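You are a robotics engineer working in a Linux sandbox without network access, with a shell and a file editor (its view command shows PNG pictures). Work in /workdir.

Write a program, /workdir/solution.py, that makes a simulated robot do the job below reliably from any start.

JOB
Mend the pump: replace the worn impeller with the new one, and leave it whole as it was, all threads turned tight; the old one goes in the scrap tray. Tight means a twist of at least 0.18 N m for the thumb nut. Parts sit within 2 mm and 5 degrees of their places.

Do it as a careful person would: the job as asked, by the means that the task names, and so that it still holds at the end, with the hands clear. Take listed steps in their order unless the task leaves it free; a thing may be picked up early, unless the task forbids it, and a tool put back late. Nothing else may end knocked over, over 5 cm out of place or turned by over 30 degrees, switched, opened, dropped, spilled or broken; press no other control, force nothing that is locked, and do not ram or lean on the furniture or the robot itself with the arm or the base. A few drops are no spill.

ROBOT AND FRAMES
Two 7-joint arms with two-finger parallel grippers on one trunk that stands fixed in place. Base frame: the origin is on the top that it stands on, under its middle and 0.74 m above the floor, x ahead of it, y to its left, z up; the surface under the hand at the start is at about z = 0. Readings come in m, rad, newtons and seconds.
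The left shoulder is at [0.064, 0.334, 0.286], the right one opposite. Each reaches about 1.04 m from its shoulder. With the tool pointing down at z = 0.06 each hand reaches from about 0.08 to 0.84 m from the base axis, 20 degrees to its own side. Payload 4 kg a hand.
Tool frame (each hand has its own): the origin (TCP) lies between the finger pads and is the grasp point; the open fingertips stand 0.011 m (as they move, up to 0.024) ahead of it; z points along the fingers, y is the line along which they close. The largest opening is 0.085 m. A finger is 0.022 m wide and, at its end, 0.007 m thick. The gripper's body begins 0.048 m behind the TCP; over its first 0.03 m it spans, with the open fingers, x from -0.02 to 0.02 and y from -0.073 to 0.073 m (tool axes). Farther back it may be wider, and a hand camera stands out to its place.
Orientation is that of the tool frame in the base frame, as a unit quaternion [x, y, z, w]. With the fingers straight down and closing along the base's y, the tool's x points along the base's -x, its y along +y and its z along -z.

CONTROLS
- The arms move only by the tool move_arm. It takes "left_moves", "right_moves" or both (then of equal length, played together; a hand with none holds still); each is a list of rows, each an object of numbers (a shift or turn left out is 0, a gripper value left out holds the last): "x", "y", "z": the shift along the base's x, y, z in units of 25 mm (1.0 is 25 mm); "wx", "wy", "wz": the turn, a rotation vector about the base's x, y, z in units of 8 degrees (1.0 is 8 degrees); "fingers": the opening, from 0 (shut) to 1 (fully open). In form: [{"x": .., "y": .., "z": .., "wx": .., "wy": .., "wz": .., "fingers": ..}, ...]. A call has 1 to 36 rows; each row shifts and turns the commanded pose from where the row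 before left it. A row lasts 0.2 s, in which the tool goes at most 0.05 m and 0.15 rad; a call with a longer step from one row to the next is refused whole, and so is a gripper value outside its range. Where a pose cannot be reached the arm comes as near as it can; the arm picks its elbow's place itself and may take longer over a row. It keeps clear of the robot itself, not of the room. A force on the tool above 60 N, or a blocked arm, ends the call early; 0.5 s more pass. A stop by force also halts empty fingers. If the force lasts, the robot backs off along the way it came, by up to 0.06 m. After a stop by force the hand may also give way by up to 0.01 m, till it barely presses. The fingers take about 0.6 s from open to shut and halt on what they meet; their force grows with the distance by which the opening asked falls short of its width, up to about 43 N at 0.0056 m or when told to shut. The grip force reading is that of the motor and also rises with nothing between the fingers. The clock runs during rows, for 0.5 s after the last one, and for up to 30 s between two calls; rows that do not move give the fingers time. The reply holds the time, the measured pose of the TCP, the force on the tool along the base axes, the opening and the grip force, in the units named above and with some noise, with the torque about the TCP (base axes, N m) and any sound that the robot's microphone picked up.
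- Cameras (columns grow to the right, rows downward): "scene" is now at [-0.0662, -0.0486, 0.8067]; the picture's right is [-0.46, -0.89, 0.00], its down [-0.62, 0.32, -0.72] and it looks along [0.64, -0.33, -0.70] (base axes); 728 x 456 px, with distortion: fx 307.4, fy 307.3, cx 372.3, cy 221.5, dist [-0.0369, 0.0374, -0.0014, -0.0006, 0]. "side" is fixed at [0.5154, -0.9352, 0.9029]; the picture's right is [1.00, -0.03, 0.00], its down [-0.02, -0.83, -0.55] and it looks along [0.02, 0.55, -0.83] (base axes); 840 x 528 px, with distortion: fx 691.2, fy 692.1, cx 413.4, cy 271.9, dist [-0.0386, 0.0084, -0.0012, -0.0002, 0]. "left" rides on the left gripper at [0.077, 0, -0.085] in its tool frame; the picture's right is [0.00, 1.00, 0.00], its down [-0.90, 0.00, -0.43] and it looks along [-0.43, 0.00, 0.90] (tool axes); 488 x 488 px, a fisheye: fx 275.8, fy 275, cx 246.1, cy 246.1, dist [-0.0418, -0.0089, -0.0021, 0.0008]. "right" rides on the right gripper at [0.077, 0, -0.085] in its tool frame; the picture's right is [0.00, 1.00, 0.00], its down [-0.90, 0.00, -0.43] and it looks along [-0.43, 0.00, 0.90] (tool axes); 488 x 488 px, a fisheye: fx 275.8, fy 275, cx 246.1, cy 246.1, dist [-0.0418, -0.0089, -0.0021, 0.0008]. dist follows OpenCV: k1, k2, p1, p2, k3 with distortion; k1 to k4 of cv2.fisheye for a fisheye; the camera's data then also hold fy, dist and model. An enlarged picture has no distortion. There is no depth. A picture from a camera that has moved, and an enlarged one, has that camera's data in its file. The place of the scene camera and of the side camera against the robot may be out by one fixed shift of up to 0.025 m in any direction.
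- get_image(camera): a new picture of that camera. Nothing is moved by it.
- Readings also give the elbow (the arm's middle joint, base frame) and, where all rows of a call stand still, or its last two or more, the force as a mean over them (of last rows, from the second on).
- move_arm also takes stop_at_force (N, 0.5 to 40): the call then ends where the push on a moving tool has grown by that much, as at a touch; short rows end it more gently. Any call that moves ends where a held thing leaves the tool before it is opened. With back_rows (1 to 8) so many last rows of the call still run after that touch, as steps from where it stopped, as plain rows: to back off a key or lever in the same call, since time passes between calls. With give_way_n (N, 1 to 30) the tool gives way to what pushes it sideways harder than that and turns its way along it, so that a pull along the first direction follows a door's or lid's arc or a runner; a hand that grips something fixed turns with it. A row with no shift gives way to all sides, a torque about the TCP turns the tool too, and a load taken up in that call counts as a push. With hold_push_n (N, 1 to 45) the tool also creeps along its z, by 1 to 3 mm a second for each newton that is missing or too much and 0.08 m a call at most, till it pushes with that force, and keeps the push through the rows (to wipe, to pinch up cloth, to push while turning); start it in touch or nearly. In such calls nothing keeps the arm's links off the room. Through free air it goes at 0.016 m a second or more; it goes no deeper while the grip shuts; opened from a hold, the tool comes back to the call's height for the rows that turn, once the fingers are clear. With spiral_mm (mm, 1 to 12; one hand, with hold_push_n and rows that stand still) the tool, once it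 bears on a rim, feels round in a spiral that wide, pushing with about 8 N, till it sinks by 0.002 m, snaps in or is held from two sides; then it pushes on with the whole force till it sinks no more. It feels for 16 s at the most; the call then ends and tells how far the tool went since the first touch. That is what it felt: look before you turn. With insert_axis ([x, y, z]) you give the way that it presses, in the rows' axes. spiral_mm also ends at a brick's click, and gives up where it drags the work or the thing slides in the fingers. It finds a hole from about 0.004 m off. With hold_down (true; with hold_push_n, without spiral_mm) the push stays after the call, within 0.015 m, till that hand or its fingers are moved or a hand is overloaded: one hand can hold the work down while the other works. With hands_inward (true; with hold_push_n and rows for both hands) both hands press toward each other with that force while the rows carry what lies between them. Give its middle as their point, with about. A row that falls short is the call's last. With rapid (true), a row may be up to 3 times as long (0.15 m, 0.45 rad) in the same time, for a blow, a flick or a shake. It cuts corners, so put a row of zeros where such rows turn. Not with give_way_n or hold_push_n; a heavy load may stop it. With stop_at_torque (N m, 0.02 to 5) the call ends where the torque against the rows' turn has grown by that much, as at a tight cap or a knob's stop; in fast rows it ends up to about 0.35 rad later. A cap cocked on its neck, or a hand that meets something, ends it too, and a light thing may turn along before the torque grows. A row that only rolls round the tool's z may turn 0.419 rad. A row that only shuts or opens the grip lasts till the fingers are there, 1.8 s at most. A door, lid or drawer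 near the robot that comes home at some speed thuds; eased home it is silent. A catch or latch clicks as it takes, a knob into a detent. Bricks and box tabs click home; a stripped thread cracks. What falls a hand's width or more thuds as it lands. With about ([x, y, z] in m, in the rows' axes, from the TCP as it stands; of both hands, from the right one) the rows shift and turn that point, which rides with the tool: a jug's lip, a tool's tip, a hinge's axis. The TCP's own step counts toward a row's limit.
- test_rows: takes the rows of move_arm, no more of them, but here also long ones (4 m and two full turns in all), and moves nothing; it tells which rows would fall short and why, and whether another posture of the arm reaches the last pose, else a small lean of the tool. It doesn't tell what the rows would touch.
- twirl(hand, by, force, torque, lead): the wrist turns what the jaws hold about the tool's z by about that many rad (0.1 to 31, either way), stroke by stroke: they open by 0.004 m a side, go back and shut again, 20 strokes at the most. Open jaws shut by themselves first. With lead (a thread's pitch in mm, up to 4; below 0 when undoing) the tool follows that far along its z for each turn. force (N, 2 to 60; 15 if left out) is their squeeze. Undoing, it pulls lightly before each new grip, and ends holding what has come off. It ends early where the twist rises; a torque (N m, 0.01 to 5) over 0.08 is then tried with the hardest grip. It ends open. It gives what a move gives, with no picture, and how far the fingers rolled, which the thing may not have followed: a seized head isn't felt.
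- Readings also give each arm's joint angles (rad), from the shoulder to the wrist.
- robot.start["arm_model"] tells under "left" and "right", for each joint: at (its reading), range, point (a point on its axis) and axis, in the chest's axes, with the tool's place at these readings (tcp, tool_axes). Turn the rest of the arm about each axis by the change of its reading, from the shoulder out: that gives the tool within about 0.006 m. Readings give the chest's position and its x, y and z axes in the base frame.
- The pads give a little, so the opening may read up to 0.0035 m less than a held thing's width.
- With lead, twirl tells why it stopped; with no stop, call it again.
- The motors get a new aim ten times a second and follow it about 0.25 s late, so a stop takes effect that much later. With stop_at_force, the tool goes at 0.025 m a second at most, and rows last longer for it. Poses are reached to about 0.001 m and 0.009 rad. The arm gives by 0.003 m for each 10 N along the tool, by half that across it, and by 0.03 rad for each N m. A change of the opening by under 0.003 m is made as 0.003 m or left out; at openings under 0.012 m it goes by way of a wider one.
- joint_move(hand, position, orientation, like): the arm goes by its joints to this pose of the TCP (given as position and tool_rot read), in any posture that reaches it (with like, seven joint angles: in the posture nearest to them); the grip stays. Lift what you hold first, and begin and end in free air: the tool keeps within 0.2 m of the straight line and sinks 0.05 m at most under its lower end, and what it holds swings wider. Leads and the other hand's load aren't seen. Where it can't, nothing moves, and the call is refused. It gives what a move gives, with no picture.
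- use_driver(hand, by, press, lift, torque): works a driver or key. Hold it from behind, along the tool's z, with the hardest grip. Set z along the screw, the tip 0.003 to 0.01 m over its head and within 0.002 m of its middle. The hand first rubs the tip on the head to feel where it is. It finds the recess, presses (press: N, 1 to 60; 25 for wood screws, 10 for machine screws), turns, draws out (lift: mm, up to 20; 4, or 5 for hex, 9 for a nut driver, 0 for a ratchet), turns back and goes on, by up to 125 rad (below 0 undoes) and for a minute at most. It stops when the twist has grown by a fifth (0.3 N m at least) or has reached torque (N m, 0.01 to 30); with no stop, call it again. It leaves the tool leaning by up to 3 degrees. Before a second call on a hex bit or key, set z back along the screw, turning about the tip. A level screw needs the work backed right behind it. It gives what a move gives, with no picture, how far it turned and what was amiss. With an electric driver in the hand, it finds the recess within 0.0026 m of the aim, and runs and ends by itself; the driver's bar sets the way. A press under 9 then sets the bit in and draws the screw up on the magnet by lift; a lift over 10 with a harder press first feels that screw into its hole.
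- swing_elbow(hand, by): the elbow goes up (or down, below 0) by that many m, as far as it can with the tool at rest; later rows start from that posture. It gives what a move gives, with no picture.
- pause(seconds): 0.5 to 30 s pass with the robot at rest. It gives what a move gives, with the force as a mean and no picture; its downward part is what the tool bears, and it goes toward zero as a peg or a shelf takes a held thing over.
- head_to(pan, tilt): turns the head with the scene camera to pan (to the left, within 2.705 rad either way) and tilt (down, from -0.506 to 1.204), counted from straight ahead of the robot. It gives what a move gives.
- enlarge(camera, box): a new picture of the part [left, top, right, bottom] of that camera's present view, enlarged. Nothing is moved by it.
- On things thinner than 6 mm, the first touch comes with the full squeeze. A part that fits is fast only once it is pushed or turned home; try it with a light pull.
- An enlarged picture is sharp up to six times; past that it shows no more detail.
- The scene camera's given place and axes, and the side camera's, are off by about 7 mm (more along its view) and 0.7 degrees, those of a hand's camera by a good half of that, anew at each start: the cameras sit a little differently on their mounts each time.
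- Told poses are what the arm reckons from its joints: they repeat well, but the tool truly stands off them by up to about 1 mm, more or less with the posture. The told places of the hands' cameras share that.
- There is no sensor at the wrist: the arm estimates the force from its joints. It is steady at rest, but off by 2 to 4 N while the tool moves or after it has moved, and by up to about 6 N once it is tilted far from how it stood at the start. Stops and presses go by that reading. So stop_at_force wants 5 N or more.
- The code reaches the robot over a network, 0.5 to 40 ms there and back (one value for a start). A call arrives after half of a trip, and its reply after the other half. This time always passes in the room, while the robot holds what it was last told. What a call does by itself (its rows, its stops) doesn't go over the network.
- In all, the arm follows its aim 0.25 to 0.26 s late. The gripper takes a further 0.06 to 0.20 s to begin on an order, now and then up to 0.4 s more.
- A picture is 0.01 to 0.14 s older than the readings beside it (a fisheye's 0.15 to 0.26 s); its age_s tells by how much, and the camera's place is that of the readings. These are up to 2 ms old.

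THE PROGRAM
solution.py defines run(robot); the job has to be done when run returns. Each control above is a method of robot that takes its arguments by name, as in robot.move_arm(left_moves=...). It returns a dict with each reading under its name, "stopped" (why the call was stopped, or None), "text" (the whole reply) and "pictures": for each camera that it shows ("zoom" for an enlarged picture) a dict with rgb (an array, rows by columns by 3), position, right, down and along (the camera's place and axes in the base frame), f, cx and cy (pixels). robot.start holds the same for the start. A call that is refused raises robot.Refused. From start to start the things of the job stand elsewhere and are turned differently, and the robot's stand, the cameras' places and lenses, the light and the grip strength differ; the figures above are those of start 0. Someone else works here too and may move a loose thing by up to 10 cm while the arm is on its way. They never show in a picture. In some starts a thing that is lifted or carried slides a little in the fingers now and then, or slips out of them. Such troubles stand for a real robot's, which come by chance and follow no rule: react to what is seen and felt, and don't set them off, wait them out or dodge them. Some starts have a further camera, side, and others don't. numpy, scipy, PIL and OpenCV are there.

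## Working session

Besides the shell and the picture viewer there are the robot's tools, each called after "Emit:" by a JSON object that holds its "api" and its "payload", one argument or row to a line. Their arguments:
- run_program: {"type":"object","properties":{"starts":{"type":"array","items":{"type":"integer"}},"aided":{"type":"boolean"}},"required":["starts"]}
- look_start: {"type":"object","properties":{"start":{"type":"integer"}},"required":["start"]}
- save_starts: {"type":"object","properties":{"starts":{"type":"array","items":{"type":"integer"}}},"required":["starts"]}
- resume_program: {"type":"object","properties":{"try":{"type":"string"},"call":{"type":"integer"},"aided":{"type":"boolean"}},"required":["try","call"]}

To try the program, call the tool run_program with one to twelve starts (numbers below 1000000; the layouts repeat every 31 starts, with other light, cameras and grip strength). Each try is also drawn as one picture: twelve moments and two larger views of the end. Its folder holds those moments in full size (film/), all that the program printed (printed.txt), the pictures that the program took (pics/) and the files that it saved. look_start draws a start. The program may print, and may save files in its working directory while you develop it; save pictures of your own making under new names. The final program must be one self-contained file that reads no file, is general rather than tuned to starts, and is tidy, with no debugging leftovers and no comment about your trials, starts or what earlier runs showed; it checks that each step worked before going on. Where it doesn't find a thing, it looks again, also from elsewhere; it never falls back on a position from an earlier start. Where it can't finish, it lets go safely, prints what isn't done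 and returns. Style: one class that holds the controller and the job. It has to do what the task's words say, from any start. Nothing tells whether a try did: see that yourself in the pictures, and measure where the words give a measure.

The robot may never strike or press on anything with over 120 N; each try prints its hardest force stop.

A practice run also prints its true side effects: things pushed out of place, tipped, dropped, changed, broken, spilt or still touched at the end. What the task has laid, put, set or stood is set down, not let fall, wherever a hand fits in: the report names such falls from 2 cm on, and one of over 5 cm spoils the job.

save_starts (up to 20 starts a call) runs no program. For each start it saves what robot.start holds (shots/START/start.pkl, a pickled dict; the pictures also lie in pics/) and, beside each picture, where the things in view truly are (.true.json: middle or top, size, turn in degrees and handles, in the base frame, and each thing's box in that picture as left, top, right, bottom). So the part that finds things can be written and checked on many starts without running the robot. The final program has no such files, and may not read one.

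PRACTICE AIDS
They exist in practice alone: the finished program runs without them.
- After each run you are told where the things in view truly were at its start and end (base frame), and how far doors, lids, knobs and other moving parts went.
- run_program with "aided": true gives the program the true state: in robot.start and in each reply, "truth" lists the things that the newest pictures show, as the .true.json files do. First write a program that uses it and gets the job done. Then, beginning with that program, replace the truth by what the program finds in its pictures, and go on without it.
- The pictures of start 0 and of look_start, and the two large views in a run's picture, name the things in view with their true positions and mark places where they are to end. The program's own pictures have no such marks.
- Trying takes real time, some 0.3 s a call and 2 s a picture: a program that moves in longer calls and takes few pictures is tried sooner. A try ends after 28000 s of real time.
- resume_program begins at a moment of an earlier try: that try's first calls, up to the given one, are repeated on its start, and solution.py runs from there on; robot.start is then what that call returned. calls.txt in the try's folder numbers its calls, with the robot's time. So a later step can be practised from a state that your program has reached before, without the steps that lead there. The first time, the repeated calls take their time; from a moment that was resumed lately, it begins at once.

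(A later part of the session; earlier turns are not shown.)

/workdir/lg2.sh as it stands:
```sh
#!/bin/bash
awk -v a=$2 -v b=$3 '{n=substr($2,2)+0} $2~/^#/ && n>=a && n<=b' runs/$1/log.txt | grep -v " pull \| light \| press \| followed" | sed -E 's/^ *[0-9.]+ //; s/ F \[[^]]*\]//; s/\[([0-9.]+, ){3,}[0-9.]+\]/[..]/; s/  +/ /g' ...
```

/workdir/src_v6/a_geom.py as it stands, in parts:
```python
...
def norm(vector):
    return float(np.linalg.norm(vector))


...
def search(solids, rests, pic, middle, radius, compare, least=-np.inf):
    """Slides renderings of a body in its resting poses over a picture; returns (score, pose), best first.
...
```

Emit:
{"api": "run_program", "payload": {
  "starts": [7,2,3,11,13,21,24,27,28,14],
  "aided": true
}}

```text
start 7: the program ran to its end; ended at 889 s after 643 calls; force stops 0; side effects: none; picture: runs/052_start7/film.png
truly, at the start (base frame, m): pump gasket middle [0.558, -0.418, 0.074], turned -45.0 degrees; pump housing middle [0.569, -0.406, 0.107], turned -45.0 degrees; new impeller middle [0.459, -0.293, 0.013], turned 173.0 degrees; thumb nut middle [0.513, -0.392, 0.116], turned -45.0 degrees; thumb nut middle [0.584, -0.462, 0.116], turned -45.0 degrees; scrap tray top [0.65, -0.611, 0.004], turned -67.0 degrees; pump leaflet middle [0.667, -0.204, 0.133], turned -44.0 degrees
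truly, at the end (base frame, m): pump gasket middle [0.558, -0.418, 0.074], turned -45.0 degrees; pump housing middle [0.569, -0.406, 0.107], turned -45.0 degrees; new impeller middle [0.558, -0.418, 0.093], turned 173.0 degrees; thumb nut middle [0.513, -0.392, 0.116], turned 73.0 degrees; thumb nut middle [0.584, -0.462, 0.116], turned 82.0 degrees; worn impeller middle [0.634, -0.597, 0.017], turned -46.0 degrees; scrap tray top [0.651, -0.611, 0.004], turned -67.0 degrees; scrap tray middle [0.651, -0.611, 0.013], turned -67.0 degrees; pump leaflet middle [0.667, -0.204, 0.133], turned -44.0 degrees
#33 UNFLIP

start 2: the program ran to its end; ended at 861 s after 645 calls; force stops 0; side effects: none; picture: runs/052_start2/film.png
truly, at the start (base frame, m): pump gasket middle [0.524, 0.523, 0.074], turned 45.0 degrees; pump housing middle [0.512, 0.534, 0.107], turned 45.0 degrees; new impeller middle [0.412, 0.385, 0.013], turned -32.0 degrees; thumb nut middle [0.498, 0.478, 0.116], turned 45.0 degrees; thumb nut middle [0.568, 0.549, 0.116], turned 45.0 degrees; scrap tray top [0.652, 0.659, 0.004], turned 37.0 degrees; pump leaflet middle [0.288, 0.644, 0.133], turned 49.0 degrees; scrap tray middle [0.652, 0.659, 0.013], turned 37.0 degrees
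truly, at the end (base frame, m): pump gasket middle [0.524, 0.522, 0.074], turned 45.0 degrees; pump housing middle [0.513, 0.535, 0.107], turned 45.0 degrees; new impeller middle [0.524, 0.523, 0.093], turned -32.0 degrees; thumb nut middle [0.498, 0.478, 0.116], turned -133.0 degrees; thumb nut middle [0.568, 0.549, 0.116], turned 179.0 degrees; worn impeller middle [0.628, 0.657, 0.017], turned 60.0 degrees; scrap tray top [0.652, 0.659, 0.004], turned 37.0 degrees; scrap tray middle [0.652, 0.659, 0.013], turned 37.0 degrees; pump leaflet middle [0.288, 0.644, 0.133], turned 49.0 degrees
#514 NOT ON second nut

start 3: the program ran to its end; ended at 847 s after 631 calls; force stops 0; side effects: none; picture: runs/052_start3/film.png
truly, at the start (base frame, m): pump gasket middle [0.523, -0.453, 0.074], turned -45.0 degrees; pump housing middle [0.534, -0.442, 0.107], turned -45.0 degrees; new impeller middle [0.398, -0.325, 0.013], turned -112.0 degrees; thumb nut middle [0.478, -0.427, 0.116], turned -45.0 degrees; thumb nut middle [0.549, -0.498, 0.116], turned -45.0 degrees; scrap tray top [0.63, -0.612, 0.004], turned -55.0 degrees; pump leaflet middle [0.656, -0.201, 0.133], turned -33.0 degrees
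truly, at the end (base frame, m): pump gasket middle [0.522, -0.453, 0.074], turned -45.0 degrees; pump housing middle [0.533, -0.442, 0.107], turned -45.0 degrees; new impeller middle [0.523, -0.453, 0.093], turned -112.0 degrees; thumb nut middle [0.478, -0.427, 0.116], turned 109.0 degrees; thumb nut middle [0.549, -0.498, 0.116], turned 76.0 degrees; worn impeller middle [0.61, -0.599, 0.017], turned -45.0 degrees; scrap tray top [0.631, -0.612, 0.004], turned -55.0 degrees; scrap tray middle [0.631, -0.612, 0.013], turned -55.0 degrees; pump leaflet middle [0.656, -0.201, 0.133], turned -33.0 degrees

start 11: the program ran to its end; ended at 850 s after 624 calls; force stops 0; side effects: none; picture: runs/052_start11/film.png
truly, at the start (base frame, m): pump gasket middle [0.523, -0.453, 0.074], turned -45.0 degrees; pump housing middle [0.534, -0.442, 0.107], turned -45.0 degrees; new impeller middle [0.381, -0.293, 0.013], turned 89.0 degrees; thumb nut middle [0.478, -0.427, 0.116], turned -45.0 degrees; thumb nut middle [0.549, -0.498, 0.116], turned -45.0 degrees; scrap tray top [0.662, -0.626, 0.004], turned -39.0 degrees; pump leaflet middle [0.68, -0.246, 0.133], turned -50.0 degrees
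truly, at the end (base frame, m): pump gasket middle [0.522, -0.453, 0.074], turned -45.0 degrees; pump housing middle [0.534, -0.442, 0.107], turned -45.0 degrees; new impeller middle [0.523, -0.453, 0.093], turned 89.0 degrees; thumb nut middle [0.478, -0.427, 0.116], turned 78.0 degrees; thumb nut middle [0.549, -0.498, 0.116], turned 59.0 degrees; worn impeller middle [0.645, -0.616, 0.017], turned -45.0 degrees; scrap tray top [0.662, -0.626, 0.004], turned -39.0 degrees; scrap tray middle [0.662, -0.626, 0.013], turned -39.0 degrees; pump leaflet middle [0.68, -0.246, 0.133], turned -50.0 degrees

start 13: the program ran to its end; ended at 858 s after 634 calls; force stops 0; side effects: none; picture: runs/052_start13/film.png
truly, at the start (base frame, m): pump gasket middle [0.593, -0.453, 0.074], turned -45.0 degrees; pump housing middle [0.605, -0.442, 0.107], turned -45.0 degrees; new impeller middle [0.441, -0.42, 0.013], turned 101.0 degrees; thumb nut middle [0.549, -0.427, 0.116], turned -45.0 degrees; thumb nut middle [0.619, -0.498, 0.116], turned -45.0 degrees; scrap tray top [0.765, -0.586, 0.004], turned -70.0 degrees
truly, at the end (base frame, m): pump gasket middle [0.593, -0.453, 0.074], turned -45.0 degrees; pump housing middle [0.605, -0.441, 0.107], turned -45.0 degrees; new impeller middle [0.593, -0.453, 0.093], turned 101.0 degrees; thumb nut middle [0.549, -0.427, 0.116], turned 44.0 degrees; thumb nut middle [0.619, -0.498, 0.116], turned -99.0 degrees; worn impeller middle [0.751, -0.568, 0.017], turned -45.0 degrees; scrap tray top [0.765, -0.586, 0.004], turned -70.0 degrees; scrap tray middle [0.765, -0.586, 0.013], turned -70.0 degrees; pump leaflet middle [0.72, -0.23, 0.133], turned -42.0 degrees

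start 21: the program ran to its end; ended at 864 s after 619 calls; force stops 0; side effects: none; picture: runs/052_start21/film.png
truly, at the start (base frame, m): pump gasket middle [0.523, -0.453, 0.074], turned -45.0 degrees; pump housing middle [0.534, -0.442, 0.107], turned -45.0 degrees; new impeller middle [0.308, -0.404, 0.013], turned -72.0 degrees; thumb nut middle [0.478, -0.427, 0.116], turned -45.0 degrees; thumb nut middle [0.549, -0.498, 0.116], turned -45.0 degrees; scrap tray top [0.74, -0.558, 0.004], turned -48.0 degrees
truly, at the end (base frame, m): pump gasket middle [0.523, -0.453, 0.074], turned -45.0 degrees; pump housing middle [0.534, -0.442, 0.107], turned -45.0 degrees; new impeller middle [0.523, -0.453, 0.093], turned -72.0 degrees; thumb nut middle [0.478, -0.427, 0.116], turned -92.0 degrees; thumb nut middle [0.549, -0.498, 0.116], turned 77.0 degrees; worn impeller middle [0.716, -0.548, 0.017], turned -46.0 degrees; scrap tray top [0.74, -0.558, 0.004], turned -48.0 degrees; pump leaflet middle [0.686, -0.263, 0.133], turned -48.0 degrees; scrap tray middle [0.74, -0.558, 0.013], turned -48.0 degrees

start 24: the program ran to its end; ended at 846 s after 613 calls; force stops 0; side effects: none; picture: runs/052_start24/film.png
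truly, at the start (base frame, m): pump gasket middle [0.593, -0.453, 0.074], turned -45.0 degrees; pump housing middle [0.605, -0.442, 0.107], turned -45.0 degrees; new impeller middle [0.551, -0.313, 0.013], turned -167.0 degrees; thumb nut middle [0.549, -0.427, 0.116], turned -45.0 degrees; thumb nut middle [0.619, -0.498, 0.116], turned -45.0 degrees; scrap tray top [0.623, -0.621, 0.004], turned -147.0 degrees
truly, at the end (base frame, m): pump gasket middle [0.593, -0.453, 0.074], turned -45.0 degrees; pump housing middle [0.605, -0.442, 0.107], turned -45.0 degrees; new impeller middle [0.593, -0.453, 0.093], turned -167.0 degrees; thumb nut middle [0.549, -0.427, 0.116], turned -99.0 degrees; thumb nut middle [0.619, -0.498, 0.116], turned -92.0 degrees; worn impeller middle [0.603, -0.624, 0.017], turned -45.0 degrees; scrap tray top [0.623, -0.621, 0.004], turned -147.0 degrees; scrap tray middle [0.623, -0.621, 0.013], turned -147.0 degrees; pump leaflet middle [0.839, -0.361, 0.133], turned -37.0 degrees

start 27: the program ran to its end; ended at 845 s after 629 calls; force stops 0; side effects: none; picture: runs/052_start27/film.png
truly, at the start (base frame, m): pump gasket middle [0.593, -0.453, 0.074], turned -45.0 degrees; pump housing middle [0.605, -0.442, 0.107], turned -45.0 degrees; new impeller middle [0.445, -0.297, 0.013], turned -64.0 degrees; thumb nut middle [0.549, -0.427, 0.116], turned -45.0 degrees; thumb nut middle [0.619, -0.498, 0.116], turned -45.0 degrees; scrap tray top [0.67, -0.643, 0.004], turned -15.0 degrees
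truly, at the end (base frame, m): pump gasket middle [0.593, -0.453, 0.074], turned -45.0 degrees; pump housing middle [0.605, -0.442, 0.107], turned -45.0 degrees; new impeller middle [0.593, -0.453, 0.093], turned -64.0 degrees; thumb nut middle [0.549, -0.427, 0.116], turned -95.0 degrees; thumb nut middle [0.619, -0.498, 0.116], turned 76.0 degrees; worn impeller middle [0.651, -0.63, 0.017], turned -46.0 degrees; scrap tray top [0.67, -0.643, 0.004], turned -15.0 degrees; scrap tray middle [0.67, -0.643, 0.013], turned -15.0 degrees; pump leaflet middle [0.807, -0.233, 0.133], turned -42.0 degrees

start 28: the program ran to its end; ended at 838 s after 626 calls; force stops 0; side effects: none; picture: runs/052_start28/film.png
truly, at the start (base frame, m): pump gasket middle [0.487, -0.489, 0.074], turned -45.0 degrees; pump housing middle [0.499, -0.477, 0.107], turned -45.0 degrees; new impeller middle [0.626, -0.503, 0.013], turned -139.0 degrees; thumb nut middle [0.443, -0.462, 0.116], turned -45.0 degrees; thumb nut middle [0.513, -0.533, 0.116], turned -45.0 degrees; scrap tray top [0.557, -0.678, 0.004], turned -60.0 degrees; pump leaflet middle [0.658, -0.28, 0.133], turned -45.0 degrees; scrap tray middle [0.557, -0.678, 0.013], turned -60.0 degrees
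truly, at the end (base frame, m): pump gasket middle [0.487, -0.489, 0.074], turned -45.0 degrees; pump housing middle [0.499, -0.477, 0.107], turned -45.0 degrees; new impeller middle [0.487, -0.489, 0.093], turned -139.0 degrees; thumb nut middle [0.443, -0.462, 0.116], turned 70.0 degrees; thumb nut middle [0.513, -0.533, 0.116], turned 79.0 degrees; worn impeller middle [0.541, -0.662, 0.017], turned -45.0 degrees; scrap tray top [0.557, -0.678, 0.004], turned -60.0 degrees; scrap tray middle [0.557, -0.678, 0.013], turned -60.0 degrees; pump leaflet middle [0.658, -0.28, 0.133], turned -45.0 degrees

start 14: the program ran to its end; ended at 856 s after 620 calls; force stops 0; side effects: none; picture: runs/052_start14/film.png
truly, at the start (base frame, m): pump gasket middle [0.523, -0.453, 0.074], turned -45.0 degrees; pump housing middle [0.534, -0.442, 0.107], turned -45.0 degrees; new impeller middle [0.466, -0.276, 0.013], turned 162.0 degrees; thumb nut middle [0.478, -0.427, 0.116], turned -45.0 degrees; thumb nut middle [0.549, -0.498, 0.116], turned -45.0 degrees; scrap tray top [0.689, -0.562, 0.004], turned -72.0 degrees
truly, at the end (base frame, m): pump gasket middle [0.522, -0.453, 0.074], turned -45.0 degrees; pump housing middle [0.534, -0.442, 0.107], turned -45.0 degrees; new impeller middle [0.523, -0.453, 0.093], turned 163.0 degrees; thumb nut middle [0.478, -0.427, 0.116], turned 74.0 degrees; thumb nut middle [0.549, -0.498, 0.116], turned -90.0 degrees; worn impeller middle [0.676, -0.545, 0.017], turned -45.0 degrees; scrap tray top [0.689, -0.563, 0.004], turned -72.0 degrees; scrap tray middle [0.689, -0.563, 0.013], turned -72.0 degrees; pump leaflet middle [0.772, -0.343, 0.133], turned -51.0 degrees
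```

```bash
cd /workdir && cp -r src src_v7 && python3 - <<'E'
import glob,re,numpy as np,ast
np.set_printoptions(suppress=True,linewidth=200,precision=2)
for f in sorted(glob.glob('runs/052*/trace.txt')):
    Q=[];big=[];F=[]
    for l in open(f):
        m=re.search(r' q (\[[^]]*\])',l); w=l.split()
        if m and int(w[0])>36: Q.append(ast.literal_eval(m.group(1)))
        if w[1]=='move_arm' and "{'wz'" in l and int(w[2])>=12 and abs(float(re.search(r"'wz': ([-\d.]+)",l).group(1)))>2: big.append((int(w[0]),int(w[2])))
        F.append(np.linalg.norm(ast.literal_eval(re.search(r' F (\[[^]]*\])',l).group(1))))
    Q=np.array(Q); print(f.split('/')[1],Q.min(0),Q.max(0),big,round(max(F),1))
E
echo '{"per_step":1,"rate":0.035,"parts":["nut","housing","impeller"]}' > drops.json
```

```text
052_start11 [-1.12  0.21 -1.46  0.77 -0.95  0.43 -2.15] [0.89 1.13 1.32 2.31 1.22 1.53 0.95] [] 16.5
052_start13 [-0.84  0.47 -1.4   0.64 -1.01  0.74 -2.27] [1.12 1.33 1.54 2.24 1.1  1.66 0.95] [] 36.7
052_start14 [-0.99  0.27 -1.45  0.75 -0.93  0.5  -2.77] [1.03 1.17 1.28 2.2  1.14 1.56 1.06] [] 28.6
052_start2 [-1.02  0.26 -1.4   0.72 -1.22  0.42 -2.92] [0.77 1.27 1.57 2.16 0.98 1.73 1.22] [] 34.9
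052_start21 [-0.99  0.27 -1.45  0.72 -1.09  0.45 -2.38] [1.24 1.23 1.53 2.48 1.18 1.51 0.8 ] [] 23.2
052_start24 [-0.86  0.44 -1.42  0.95 -1.06  0.67 -2.66] [0.85 1.12 1.33 2.01 1.1  1.56 0.89] [] 28.1
052_start27 [-0.96  0.4  -1.35  0.69 -1.06  0.72 -2.08] [1.03 1.21 1.64 2.34 1.09 1.63 0.84] [] 32.6
052_start28 [-1.18  0.17 -1.47  0.77 -0.98  0.48 -2.44] [1.25 1.26 1.51 2.31 1.18 1.59 1.09] [] 21.1
052_start3 [-1.29  0.16 -1.56  0.67 -0.96  0.46 -2.36] [0.93 1.27 1.21 2.32 1.28 1.61 0.9 ] [] 32.0
052_start7 [-1.06  0.19 -1.36  0.88 -1.16  0.4  -2.27] [1.23 1.07 1.51 2.33 1.16 1.48 0.91] [(12, 13)] 33.4
```

Emit:
{"api": "run_program", "payload": {
  "starts": [4,9,16,20,26,29],
  "aided": true
}}

```text
start 4: the program ran to its end; ended at 1233 s after 490 calls; force stops 0; side effects: pump worn was dropped, not set down; picture: runs/053_start4/film.png
truly, at the start (base frame, m): pump gasket middle [0.558, -0.489, 0.074], turned -45.0 degrees; pump housing middle [0.569, -0.477, 0.107], turned -45.0 degrees; new impeller middle [0.501, -0.319, 0.013], turned 19.0 degrees; thumb nut middle [0.513, -0.462, 0.116], turned -45.0 degrees; thumb nut middle [0.584, -0.533, 0.116], turned -45.0 degrees; scrap tray top [0.658, -0.633, 0.004], turned -43.0 degrees; scrap tray middle [0.658, -0.633, 0.013], turned -43.0 degrees
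truly, at the end (base frame, m): pump gasket middle [0.558, -0.489, 0.074], turned -45.0 degrees; pump housing middle [0.128, -0.269, 0.022], turned -128.0 degrees; new impeller middle [0.558, -0.489, 0.093], turned 19.0 degrees; thumb nut middle [0.442, -0.388, 0.007], turned 106.0 degrees; thumb nut middle [0.394, -0.449, 0.007], turned -30.0 degrees; worn impeller middle [0.645, -0.592, 0.017], turned 39.0 degrees; scrap tray top [0.658, -0.632, 0.004], turned -43.0 degrees; scrap tray middle [0.658, -0.632, 0.013], turned -43.0 degrees
Stopped: the housing is not to be found. Not done: put back the housing, screw on the first nut, screw on the second nut, tighten the first nut, tighten the second nut
#294 DROP worn impeller; #350 DROP housing; #354 FIND housing; #384 FIND housing

start 9: the program ran to its end; ended at 949 s after 684 calls; force stops 0; side effects: none; picture: runs/053_start9/film.png
truly, at the start (base frame, m): pump gasket middle [0.523, -0.453, 0.074], turned -45.0 degrees; pump housing middle [0.534, -0.442, 0.107], turned -45.0 degrees; new impeller middle [0.426, -0.345, 0.013], turned 101.0 degrees; thumb nut middle [0.478, -0.427, 0.116], turned -45.0 degrees; thumb nut middle [0.549, -0.498, 0.116], turned -45.0 degrees; scrap tray top [0.693, -0.58, 0.004], turned -62.0 degrees
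truly, at the end (base frame, m): pump gasket middle [0.523, -0.453, 0.074], turned -45.0 degrees; pump housing middle [0.535, -0.442, 0.107], turned -45.0 degrees; new impeller middle [0.523, -0.453, 0.093], turned 101.0 degrees; thumb nut middle [0.478, -0.427, 0.116], turned 79.0 degrees; thumb nut middle [0.549, -0.498, 0.116], turned 85.0 degrees; worn impeller middle [0.675, -0.565, 0.017], turned -119.0 degrees; scrap tray top [0.693, -0.581, 0.004], turned -62.0 degrees; scrap tray middle [0.693, -0.581, 0.013], turned -62.0 degrees; pump leaflet middle [0.751, -0.244, 0.133], turned -50.0 degrees
#301 DROP worn impeller; #382 DROP housing; #433 DROP first nut

start 16: the program ran to its end; ended at 618 s after 335 calls; force stops 0; side effects: pump nut1 on the floor; picture: runs/053_start16/film.png
truly, at the start (base frame, m): pump gasket middle [0.523, -0.453, 0.074], turned -45.0 degrees; pump housing middle [0.534, -0.442, 0.107], turned -45.0 degrees; new impeller middle [0.559, -0.35, 0.013], turned 58.0 degrees; thumb nut middle [0.478, -0.427, 0.116], turned -45.0 degrees; thumb nut middle [0.549, -0.498, 0.116], turned -45.0 degrees; scrap tray top [0.705, -0.565, 0.004], turned -33.0 degrees; pump leaflet middle [0.672, -0.199, 0.133], turned -58.0 degrees
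truly, at the end (base frame, m): pump gasket middle [0.523, -0.453, 0.074], turned -45.0 degrees; pump housing middle [0.534, -0.442, 0.107], turned -45.0 degrees; new impeller middle [0.559, -0.35, 0.013], turned 58.0 degrees; thumb nut middle [0.408, -0.353, 0.007], turned -64.0 degrees; thumb nut middle [-0.588, -1.784, -0.727], turned -111.0 degrees; worn impeller middle [0.523, -0.453, 0.093], turned -45.0 degrees; scrap tray top [0.705, -0.565, 0.004], turned -33.0 degrees; scrap tray middle [0.705, -0.565, 0.013], turned -33.0 degrees
Stopped: the second nut is not to be found. Not done: take off the second nut, take off the housing, scrap the worn impeller, fit the new impeller, put back the housing, screw on the first nut, screw on the second nut, tighten the first nut, tighten the second nut
#224 DROP second nut; #228 FIND second nut

start 20: the program ran to its end; ended at 1375 s after 795 calls; force stops 0; side effects: pump nut1 on the floor; picture: runs/053_start20/film.png
truly, at the start (base frame, m): pump gasket middle [0.558, -0.418, 0.074], turned -45.0 degrees; pump housing middle [0.569, -0.406, 0.107], turned -45.0 degrees; new impeller middle [0.43, -0.472, 0.013], turned -157.0 degrees; thumb nut middle [0.513, -0.392, 0.116], turned -45.0 degrees; thumb nut middle [0.584, -0.462, 0.116], turned -45.0 degrees; scrap tray top [0.63, -0.59, 0.004], turned -53.0 degrees; scrap tray middle [0.63, -0.59, 0.013], turned -53.0 degrees; pump leaflet middle [0.746, -0.304, 0.133], turned -47.0 degrees
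truly, at the end (base frame, m): pump gasket middle [0.558, -0.418, 0.074], turned -45.0 degrees; pump housing middle [0.57, -0.407, 0.107], turned -45.0 degrees; new impeller middle [0.558, -0.418, 0.093], turned -156.0 degrees; thumb nut middle [0.513, -0.392, 0.116], turned -113.0 degrees; thumb nut middle [-0.107, -0.637, -0.733], turned 111.0 degrees; worn impeller middle [0.612, -0.575, 0.017], turned -45.0 degrees; scrap tray top [0.631, -0.59, 0.004], turned -53.0 degrees; pump leaflet middle [0.749, -0.303, 0.133], turned -48.0 degrees
Stopped: the second nut lies where the fingers cannot get at it. Not done: screw on the second nut, tighten the first nut, tighten the second nut
#128 DROP first nut; #264 DROP housing; #268 FIND housing; #350 DROP new impeller; #405 DROP housing; #415 FIND housing; #431 LEANING housing; #475 LEANING housing; #482 MISSED housing; #484 SHORT; #518 LEANING housing; #695 DROP second nut; #699 FIND second nut; #773 DRAG second nut; #773 HITCH the second nut lies where the fingers cannot get at it; #778 DRAG second nut; #778 HITCH the second nut lies where the fingers cannot get at it; #783 DRAG second nut; #783 HITCH the second nut lies where the fingers cannot get at it; #788 DRAG second nut; #788 HITCH the second nut lies where the fingers cannot get at it; #793 DRAG second nut; #793 HITCH the second nut lies where the fingers cannot get at it

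start 26: the program ran to its end; ended at 4022 s after 3280 calls; force stops 0; side effects: none; picture: runs/053_start26/film.png
truly, at the start (base frame, m): pump gasket middle [0.593, -0.453, 0.074], turned -45.0 degrees; pump housing middle [0.605, -0.442, 0.107], turned -45.0 degrees; new impeller middle [0.416, -0.371, 0.013], turned 134.0 degrees; thumb nut middle [0.549, -0.427, 0.116], turned -45.0 degrees; thumb nut middle [0.619, -0.498, 0.116], turned -45.0 degrees; scrap tray top [0.768, -0.555, 0.004], turned -76.0 degrees
truly, at the end (base frame, m): pump gasket middle [0.593, -0.453, 0.074], turned -45.0 degrees; pump housing middle [0.574, -0.206, 0.022], turned 129.0 degrees; new impeller middle [0.593, -0.453, 0.093], turned 134.0 degrees; thumb nut middle [0.502, -0.328, 0.007], turned 108.0 degrees; thumb nut middle [0.658, -0.603, 0.007], turned -60.0 degrees; worn impeller middle [0.751, -0.533, 0.017], turned -46.0 degrees; scrap tray top [0.769, -0.555, 0.004], turned -76.0 degrees; pump leaflet middle [0.884, -0.349, 0.133], turned -41.0 degrees
Stopped: the housing could not be picked up. Not done: put back the housing, screw on the first nut, screw on the second nut, tighten the first nut, tighten the second nut
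#262 DROP housing; #379 DROP housing; #395 LEANING housing; #434 LEANING housing; #470 LEANING housing; #506 LEANING housing; #542 LEANING housing; #578 LEANING housing; #614 LEANING housing; #650 LEANING housing; #686 LEANING housing; #722 LEANING housing; #758 LEANING housing; #794 LEANING housing; #830 LEANING housing; #866 LEANING housing; #902 LEANING housing; #938 LEANING housing; #958 HITCH the housing could not be picked up; #975 LEANING housing; #1011 LEANING housing; #1047 LEANING housing; #1083 LEANING housing; #1119 LEANING housing; #1155 LEANING housing; #1191 LEANING housing; #1227 LEANING housing; #1263 LEANING housing; #1299 LEANING housing; #1335 LEANING housing; #1371 LEANING housing; #1407 LEANING housing; #1443 LEANING housing; #1479 LEANING housing; #1515 LEANING housing; #1535 HITCH the housing could not be picked up; #1552 LEANING housing; #1590 LEANING housing; #1626 LEANING housing; #1662 LEANING housing; #1698 LEANING housing; #1734 LEANING housing; #1770 LEANING housing; #1806 LEANING housing; #1842 LEANING housing; #1878 LEANING housing; #1914 LEANING housing; #1950 LEANING housing; #1986 LEANING housing; #2022 LEANING housing; #2058 LEANING housing; #2094 LEANING housing; #2114 HITCH the housing could not be picked up; #2131 LEANING housing; #2167 LEANING housing; #2205 LEANING housing; #2243 LEANING housing; #2279 LEANING housing; #2315 LEANING housing; #2351 LEANING housing; #2389 LEANING housing; #2425 LEANING housing; #2461 LEANING housing; #2497 LEANING housing; #2533 LEANING housing; #2569 LEANING housing; #2605 LEANING housing; #2641 LEANING housing; #2677 LEANING housing; #2697 HITCH the housing could not be picked up; #2716 LEANING housing; #2752 LEANING housing; #2788 LEANING housing; #2824 LEANING housing; #2860 LEANING housing; #2896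 LEANING housing; #2932 LEANING housing; #2968 LEANING housing; #3006 LEANING housing; #3042 LEANING housing; #3078 LEANING housing; #3114 LEANING housing; #3150 LEANING housing; #3186 LEANING housing; #3222 LEANING housing; #3258 LEANING housing; #3278 HITCH the housing could not be picked up

start 29: the program ran to its end; ended at 1041 s after 501 calls; force stops 0; side effects: none; picture: runs/053_start29/film.png
truly, at the start (base frame, m): pump gasket middle [0.523, -0.524, 0.074], turned -45.0 degrees; pump housing middle [0.534, -0.512, 0.107], turned -45.0 degrees; new impeller middle [0.344, -0.434, 0.013], turned -15.0 degrees; thumb nut middle [0.478, -0.498, 0.116], turned -45.0 degrees; thumb nut middle [0.549, -0.569, 0.116], turned -45.0 degrees; scrap tray top [0.627, -0.703, 0.004], turned -67.0 degrees; scrap tray middle [0.627, -0.703, 0.013], turned -67.0 degrees; pump leaflet middle [0.679, -0.34, 0.133], turned -37.0 degrees
truly, at the end (base frame, m): pump gasket middle [0.523, -0.524, 0.074], turned -45.0 degrees; pump housing middle [0.288, -0.221, 0.032], turned 55.0 degrees; new impeller middle [0.523, -0.524, 0.093], turned -14.0 degrees; thumb nut middle [0.439, -0.422, 0.013], turned -140.0 degrees; thumb nut middle [0.647, -0.592, 0.007], turned -166.0 degrees; worn impeller middle [0.607, -0.688, 0.017], turned -13.0 degrees; scrap tray top [0.625, -0.701, 0.004], turned -67.0 degrees
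Stopped: the housing lies where the fingers cannot get at it. Not done: put back the housing, screw on the first nut, screw on the second nut, tighten the first nut, tighten the second nut
#122 DROP first nut; #290 DROP worn impeller; #294 FIND worn impeller; #316 LEANING worn impeller; #392 DROP housing; #396 FIND housing; #479 DRAG housing; #479 HITCH the housing lies where the fingers cannot get at it; #484 DRAG housing; #484 HITCH the housing lies where the fingers cannot get at it; #489 DRAG housing; #489 HITCH the housing lies where the fingers cannot get at it; #494 DRAG housing; #494 HITCH the housing lies where the fingers cannot get at it; #499 DRAG housing; #499 HITCH the housing lies where the fingers cannot get at it
```

```bash
cd /workdir && ./lg2.sh 053_start26 372 510 175
```

```text
#375 grip housing | [ 549.9 -222.7 60.6] yaw 15 w 28.1 j7 -2.412 el [ 0.31 -0.11 0.54] 
#379 DROP housing | [ 550. -223.6 211.4] yaw 15 w 28.1 j7 -2.555 el [ 0.26 -0.13 0.6 ] 
#379 . | [ 575.8 -357.9 211. ] yaw 33 w 0.0 j7 -2.059 el [ 0.31 -0.21 0.6 ] the held thing left the tool
#379 SLIP housing [[-81.1 54.2 150.6] tilt 0.4 yaw -12.4] | [ 575.8 -357.9 211. ] yaw 33 w 0.0 j7 -2.059 el [ 0.31 -0.21 0.6 ] the held thing left the tool
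#383 sight housing [[-101.1 93.3 50.7] tilt 128.1 yaw -136.6] 0.75 [..] | [ 575.7 -357.7 241.2] yaw 33 w 38.9 j7 -2.075 el [ 0.31 -0.21 0.61] 
#385 sight first nut [[-152.8 24.2 0.5] tilt 0.0 yaw -11.7] 0.97 [0.97] | [ 575.7 -357.7 241.3] yaw 33 w 38.9 j7 -2.075 el [ 0.31 -0.21 0.61] 
#385 grasp housing 4 8.79 | [ 575.7 -357.7 241.3] yaw 33 w 38.9 j7 -2.075 el [ 0.31 -0.21 0.61] 
#391 sight housing [[-101.3 92.8 50.7] tilt 128.1 yaw -136.7] 0.78 [..] | [ 568.7 -332.4 212.6] yaw 45 w 85.1 j7 -1.902 el [ 0.3 -0.21 0.61] 
#393 sight first nut [[-152.9 23.6 0.8] tilt 0.1 yaw -11.6] 0.94 [0.94] | [ 568.7 -332.4 212.6] yaw 45 w 85.1 j7 -1.902 el [ 0.3 -0.21 0.61] 
#394 test [38.06, 0.0] every row is in reach | [ 568.7 -332.4 212.6] yaw 45 w 85.1 j7 -1.902 el [ 0.3 -0.21 0.61] 
#395 LEANING housing 0.06 0.0 12.0 8424 | [ 568.7 -332.4 212.6] yaw 45 w 85.1 j7 -1.902 el [ 0.3 -0.21 0.61] 
#401 grip housing | [ 583.8 -320.2 52.3] yaw 38 w 56.8 j7 -1.897 el [ 0.36 -0.18 0.54] 
#403 test [74.72, 0.0] every row is in reach | [ 583.2 -320.6 72.2] yaw 38 w 56.8 j7 -1.915 el [ 0.36 -0.18 0.55] 
#410 held housing [-5.24, 0.0, 1.62] -> [-5.29, 0.03, 1.59] [45.17, 0.02] 0.95 | [ 566.4 -190.3 142.3] yaw 75 w 56.8 j7 -1.868 el [ 0.3 -0.21 0.61] 
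#412 under 568 0 | [ 566.4 -190.3 142.3] yaw 75 w 56.8 j7 -1.868 el [ 0.3 -0.21 0.61] 
#414 touch [-0.18, 0.61, 0.14] | [ 566.3 -190.4 52.3] yaw 75 w 56.8 j7 -1.819 el [ 0.33 -0.19 0.57] stopped in row 13 (right hand): the force on the tool changed by as much as
#418 sight housing [[-208.6 170.8 50.2] tilt 126.4 yaw -100.4] 0.73 [..] | [ 566. -190.5 97.1] yaw 75 w 69.7 j7 -1.841 el [ 0.31 -0.2 0.6 ] 
#418 grasp housing 0 60.73 | [ 566. -190.5 97.1] yaw 75 w 69.7 j7 -1.841 el [ 0.31 -0.2 0.6 ] 
#424 sight housing [[-209.3 171.6 50.6] tilt 128.0 yaw -99.8] 0.81 [..] | [ 560.9 -210.9 212.8] yaw 45 w 85.1 j7 -2.32 el [ 0.26 -0.21 0.63] 
#425 test [-105.02, 36.0] right hand would fall short: row 10, 11 (row 10: joint 7 at its end (1 is at the shoulder); short by 0.0 m and 1.379 rad; another posture of the arm 
#427 test [-105.02, 36.0] right hand would fall short: row 10, 11 (row 10: joint 6, 7 at its end (1 is at the shoulder); short by 0.001 m and 1.379 rad; another posture of the
#429 test [-105.02, 36.0] right hand would fall short: row 10, 11 (row 10: joint 7 at its end (1 is at the shoulder); short by 0.001 m and 1.379 rad; another posture of the ar
#431 test [-105.02, 36.0] right hand would fall short: row 10, 11 (row 10: joint 6, 7 at its end (1 is at the shoulder); short by 0.001 m and 1.379 rad; another posture of the
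#433 test [74.98, 0.0] every row is in reach | [ 560.9 -210.9 212.8] yaw 45 w 85.1 j7 -2.32 el [ 0.26 -0.21 0.63] 
#434 LEANING housing 0.06 0.0 12.0 8424 | [ 560.9 -210.9 212.8] yaw 45 w 85.1 j7 -2.32 el [ 0.26 -0.21 0.63] 
#440 grip housing | [ 566.6 -190.5 52.6] yaw 75 w 56.8 j7 -1.806 el [ 0.33 -0.19 0.57] 
#442 test [74.72, 0.0] every row is in reach | [ 566.4 -190.2 72.7] yaw 75 w 56.8 j7 -1.817 el [ 0.32 -0.19 0.58] 
#446 held housing [-5.88, -0.0, 2.02] -> [-5.74, -0.15, 1.62] [45.28, 0.27] 0.93 | [ 566. -192.3 142.1] yaw 75 w 56.8 j7 -1.857 el [ 0.29 -0.21 0.61] 
#448 under 560 0 | [ 566. -192.3 142.2] yaw 75 w 56.8 j7 -1.857 el [ 0.29 -0.21 0.61] 
#450 touch [0.36, -0.83, 0.76] | [ 566.7 -192.2 52.9] yaw 75 w 56.8 j7 -1.806 el [ 0.33 -0.19 0.57] stopped in row 13 (right hand): the force on the tool changed by as much as
#454 sight housing [[-207.4 170. 50.1] tilt 126.5 yaw -101.2] 0.77 [..] | [ 566.2 -191.8 97.7] yaw 75 w 68.8 j7 -1.831 el [ 0.31 -0.2 0.59] 
#454 grasp housing 0 59.94 | [ 566.2 -191.8 97.7] yaw 75 w 68.8 j7 -1.831 el [ 0.31 -0.2 0.59] 
#460 sight housing [[-207.8 170.7 50.5] tilt 127.9 yaw -100.3] 0.81 [..] | [ 560.2 -211.3 212.4] yaw 45 w 85.1 j7 -2.307 el [ 0.27 -0.2 0.63] 
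#461 test [-105.54, 36.0] right hand would fall short: row 10, 11 (row 10: joint 6, 7 at its end (1 is at the shoulder); short by 0.001 m and 1.361 rad; another posture of the
#463 test [-105.54, 36.0] right hand would fall short: row 10, 11 (row 10: joint 7 at its end (1 is at the shoulder); short by 0.0 m and 1.361 rad; another posture of the arm 
#465 test [-105.54, 36.0] right hand would fall short: row 10, 11 (row 10: joint 7 at its end (1 is at the shoulder); short by 0.0 m and 1.361 rad; another posture of the arm 
#467 test [-105.54, 36.0] right hand would fall short: row 10, 11 (row 10: joint 7 at its end (1 is at the shoulder); short by 0.001 m and 1.379 rad; another posture of the ar
#469 test [74.46, 0.0] every row is in reach | [ 560.2 -211.3 212.4] yaw 45 w 85.1 j7 -2.307 el [ 0.27 -0.2 0.63] 
#470 LEANING housing 0.06 0.0 12.0 8424 | [ 560.2 -211.3 212.4] yaw 45 w 85.1 j7 -2.307 el [ 0.27 -0.2 0.63] 
#476 grip housing | [ 566.2 -191.4 52.1] yaw 74 w 56.8 j7 -1.81 el [ 0.33 -0.19 0.57] 
#478 test [74.72, 0.0] every row is in reach | [ 565.8 -191.4 71.8] yaw 74 w 56.8 j7 -1.82 el [ 0.32 -0.19 0.58] 
#482 held housing [-5.29, 0.0, 1.6] -> [-4.91, -0.04, 1.18] [45.32, -0.01] 0.95 | [ 565.4 -190.6 141.3] yaw 75 w 56.8 j7 -1.852 el [ 0.3 -0.2 0.61] 
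#484 under 558 0 | [ 565.5 -190.6 141.4] yaw 75 w 56.8 j7 -1.852 el [ 0.3 -0.2 0.61] 
#486 touch [0.08, 0.63, 0.27] | [ 566.6 -189.9 52. ] yaw 75 w 56.8 j7 -1.803 el [ 0.33 -0.19 0.57] stopped in row 13 (right hand): the force on the tool changed by as much as
#490 sight housing [[-209.5 170.5 50.4] tilt 126.2 yaw -100.1] 0.74 [..] | [ 565.3 -190.2 96.7] yaw 75 w 69.7 j7 -1.826 el [ 0.31 -0.2 0.59] 
#490 grasp housing 0 59.94 | [ 565.3 -190.2 96.7] yaw 75 w 69.7 j7 -1.826 el [ 0.31 -0.2 0.59] 
#496 sight housing [[-209.9 171.2 50.5] tilt 127.9 yaw -100.0] 0.81 [..] | [ 559.8 -210.3 213.3] yaw 45 w 85.1 j7 -2.316 el [ 0.26 -0.2 0.63] 
#497 test [-105.12, 36.0] right hand would fall short: row 10, 11 (row 10: joint 7 at its end (1 is at the shoulder); short by 0.0 m and 1.361 rad; another posture of the arm 
#499 test [-105.12, 36.0] right hand would fall short: row 10, 11 (row 10: joint 7 at its end (1 is at the shoulder); short by 0.0 m and 1.361 rad; another posture of the arm 
#501 test [-105.12, 36.0] right hand would fall short: row 10, 11 (row 10: joint 7 at its end (1 is at the shoulder); short by 0.002 m and 1.361 rad; another posture of the ar
#503 test [-105.12, 36.0] right hand would fall short: row 10, 11 (row 10: joint 7 at its end (1 is at the shoulder); short by 0.0 m and 1.379 rad; another posture of the arm 
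#505 test [74.88, 0.0] every row is in reach | [ 559.8 -210.3 213.3] yaw 45 w 85.1 j7 -2.316 el [ 0.26 -0.2 0.63] 
#506 LEANING housing 0.06 0.0 12.0 8424 | [ 559.8 -210.3 213.3] yaw 45 w 85.1 j7 -2.316 el [ 0.26 -0.2 0.63] 
```

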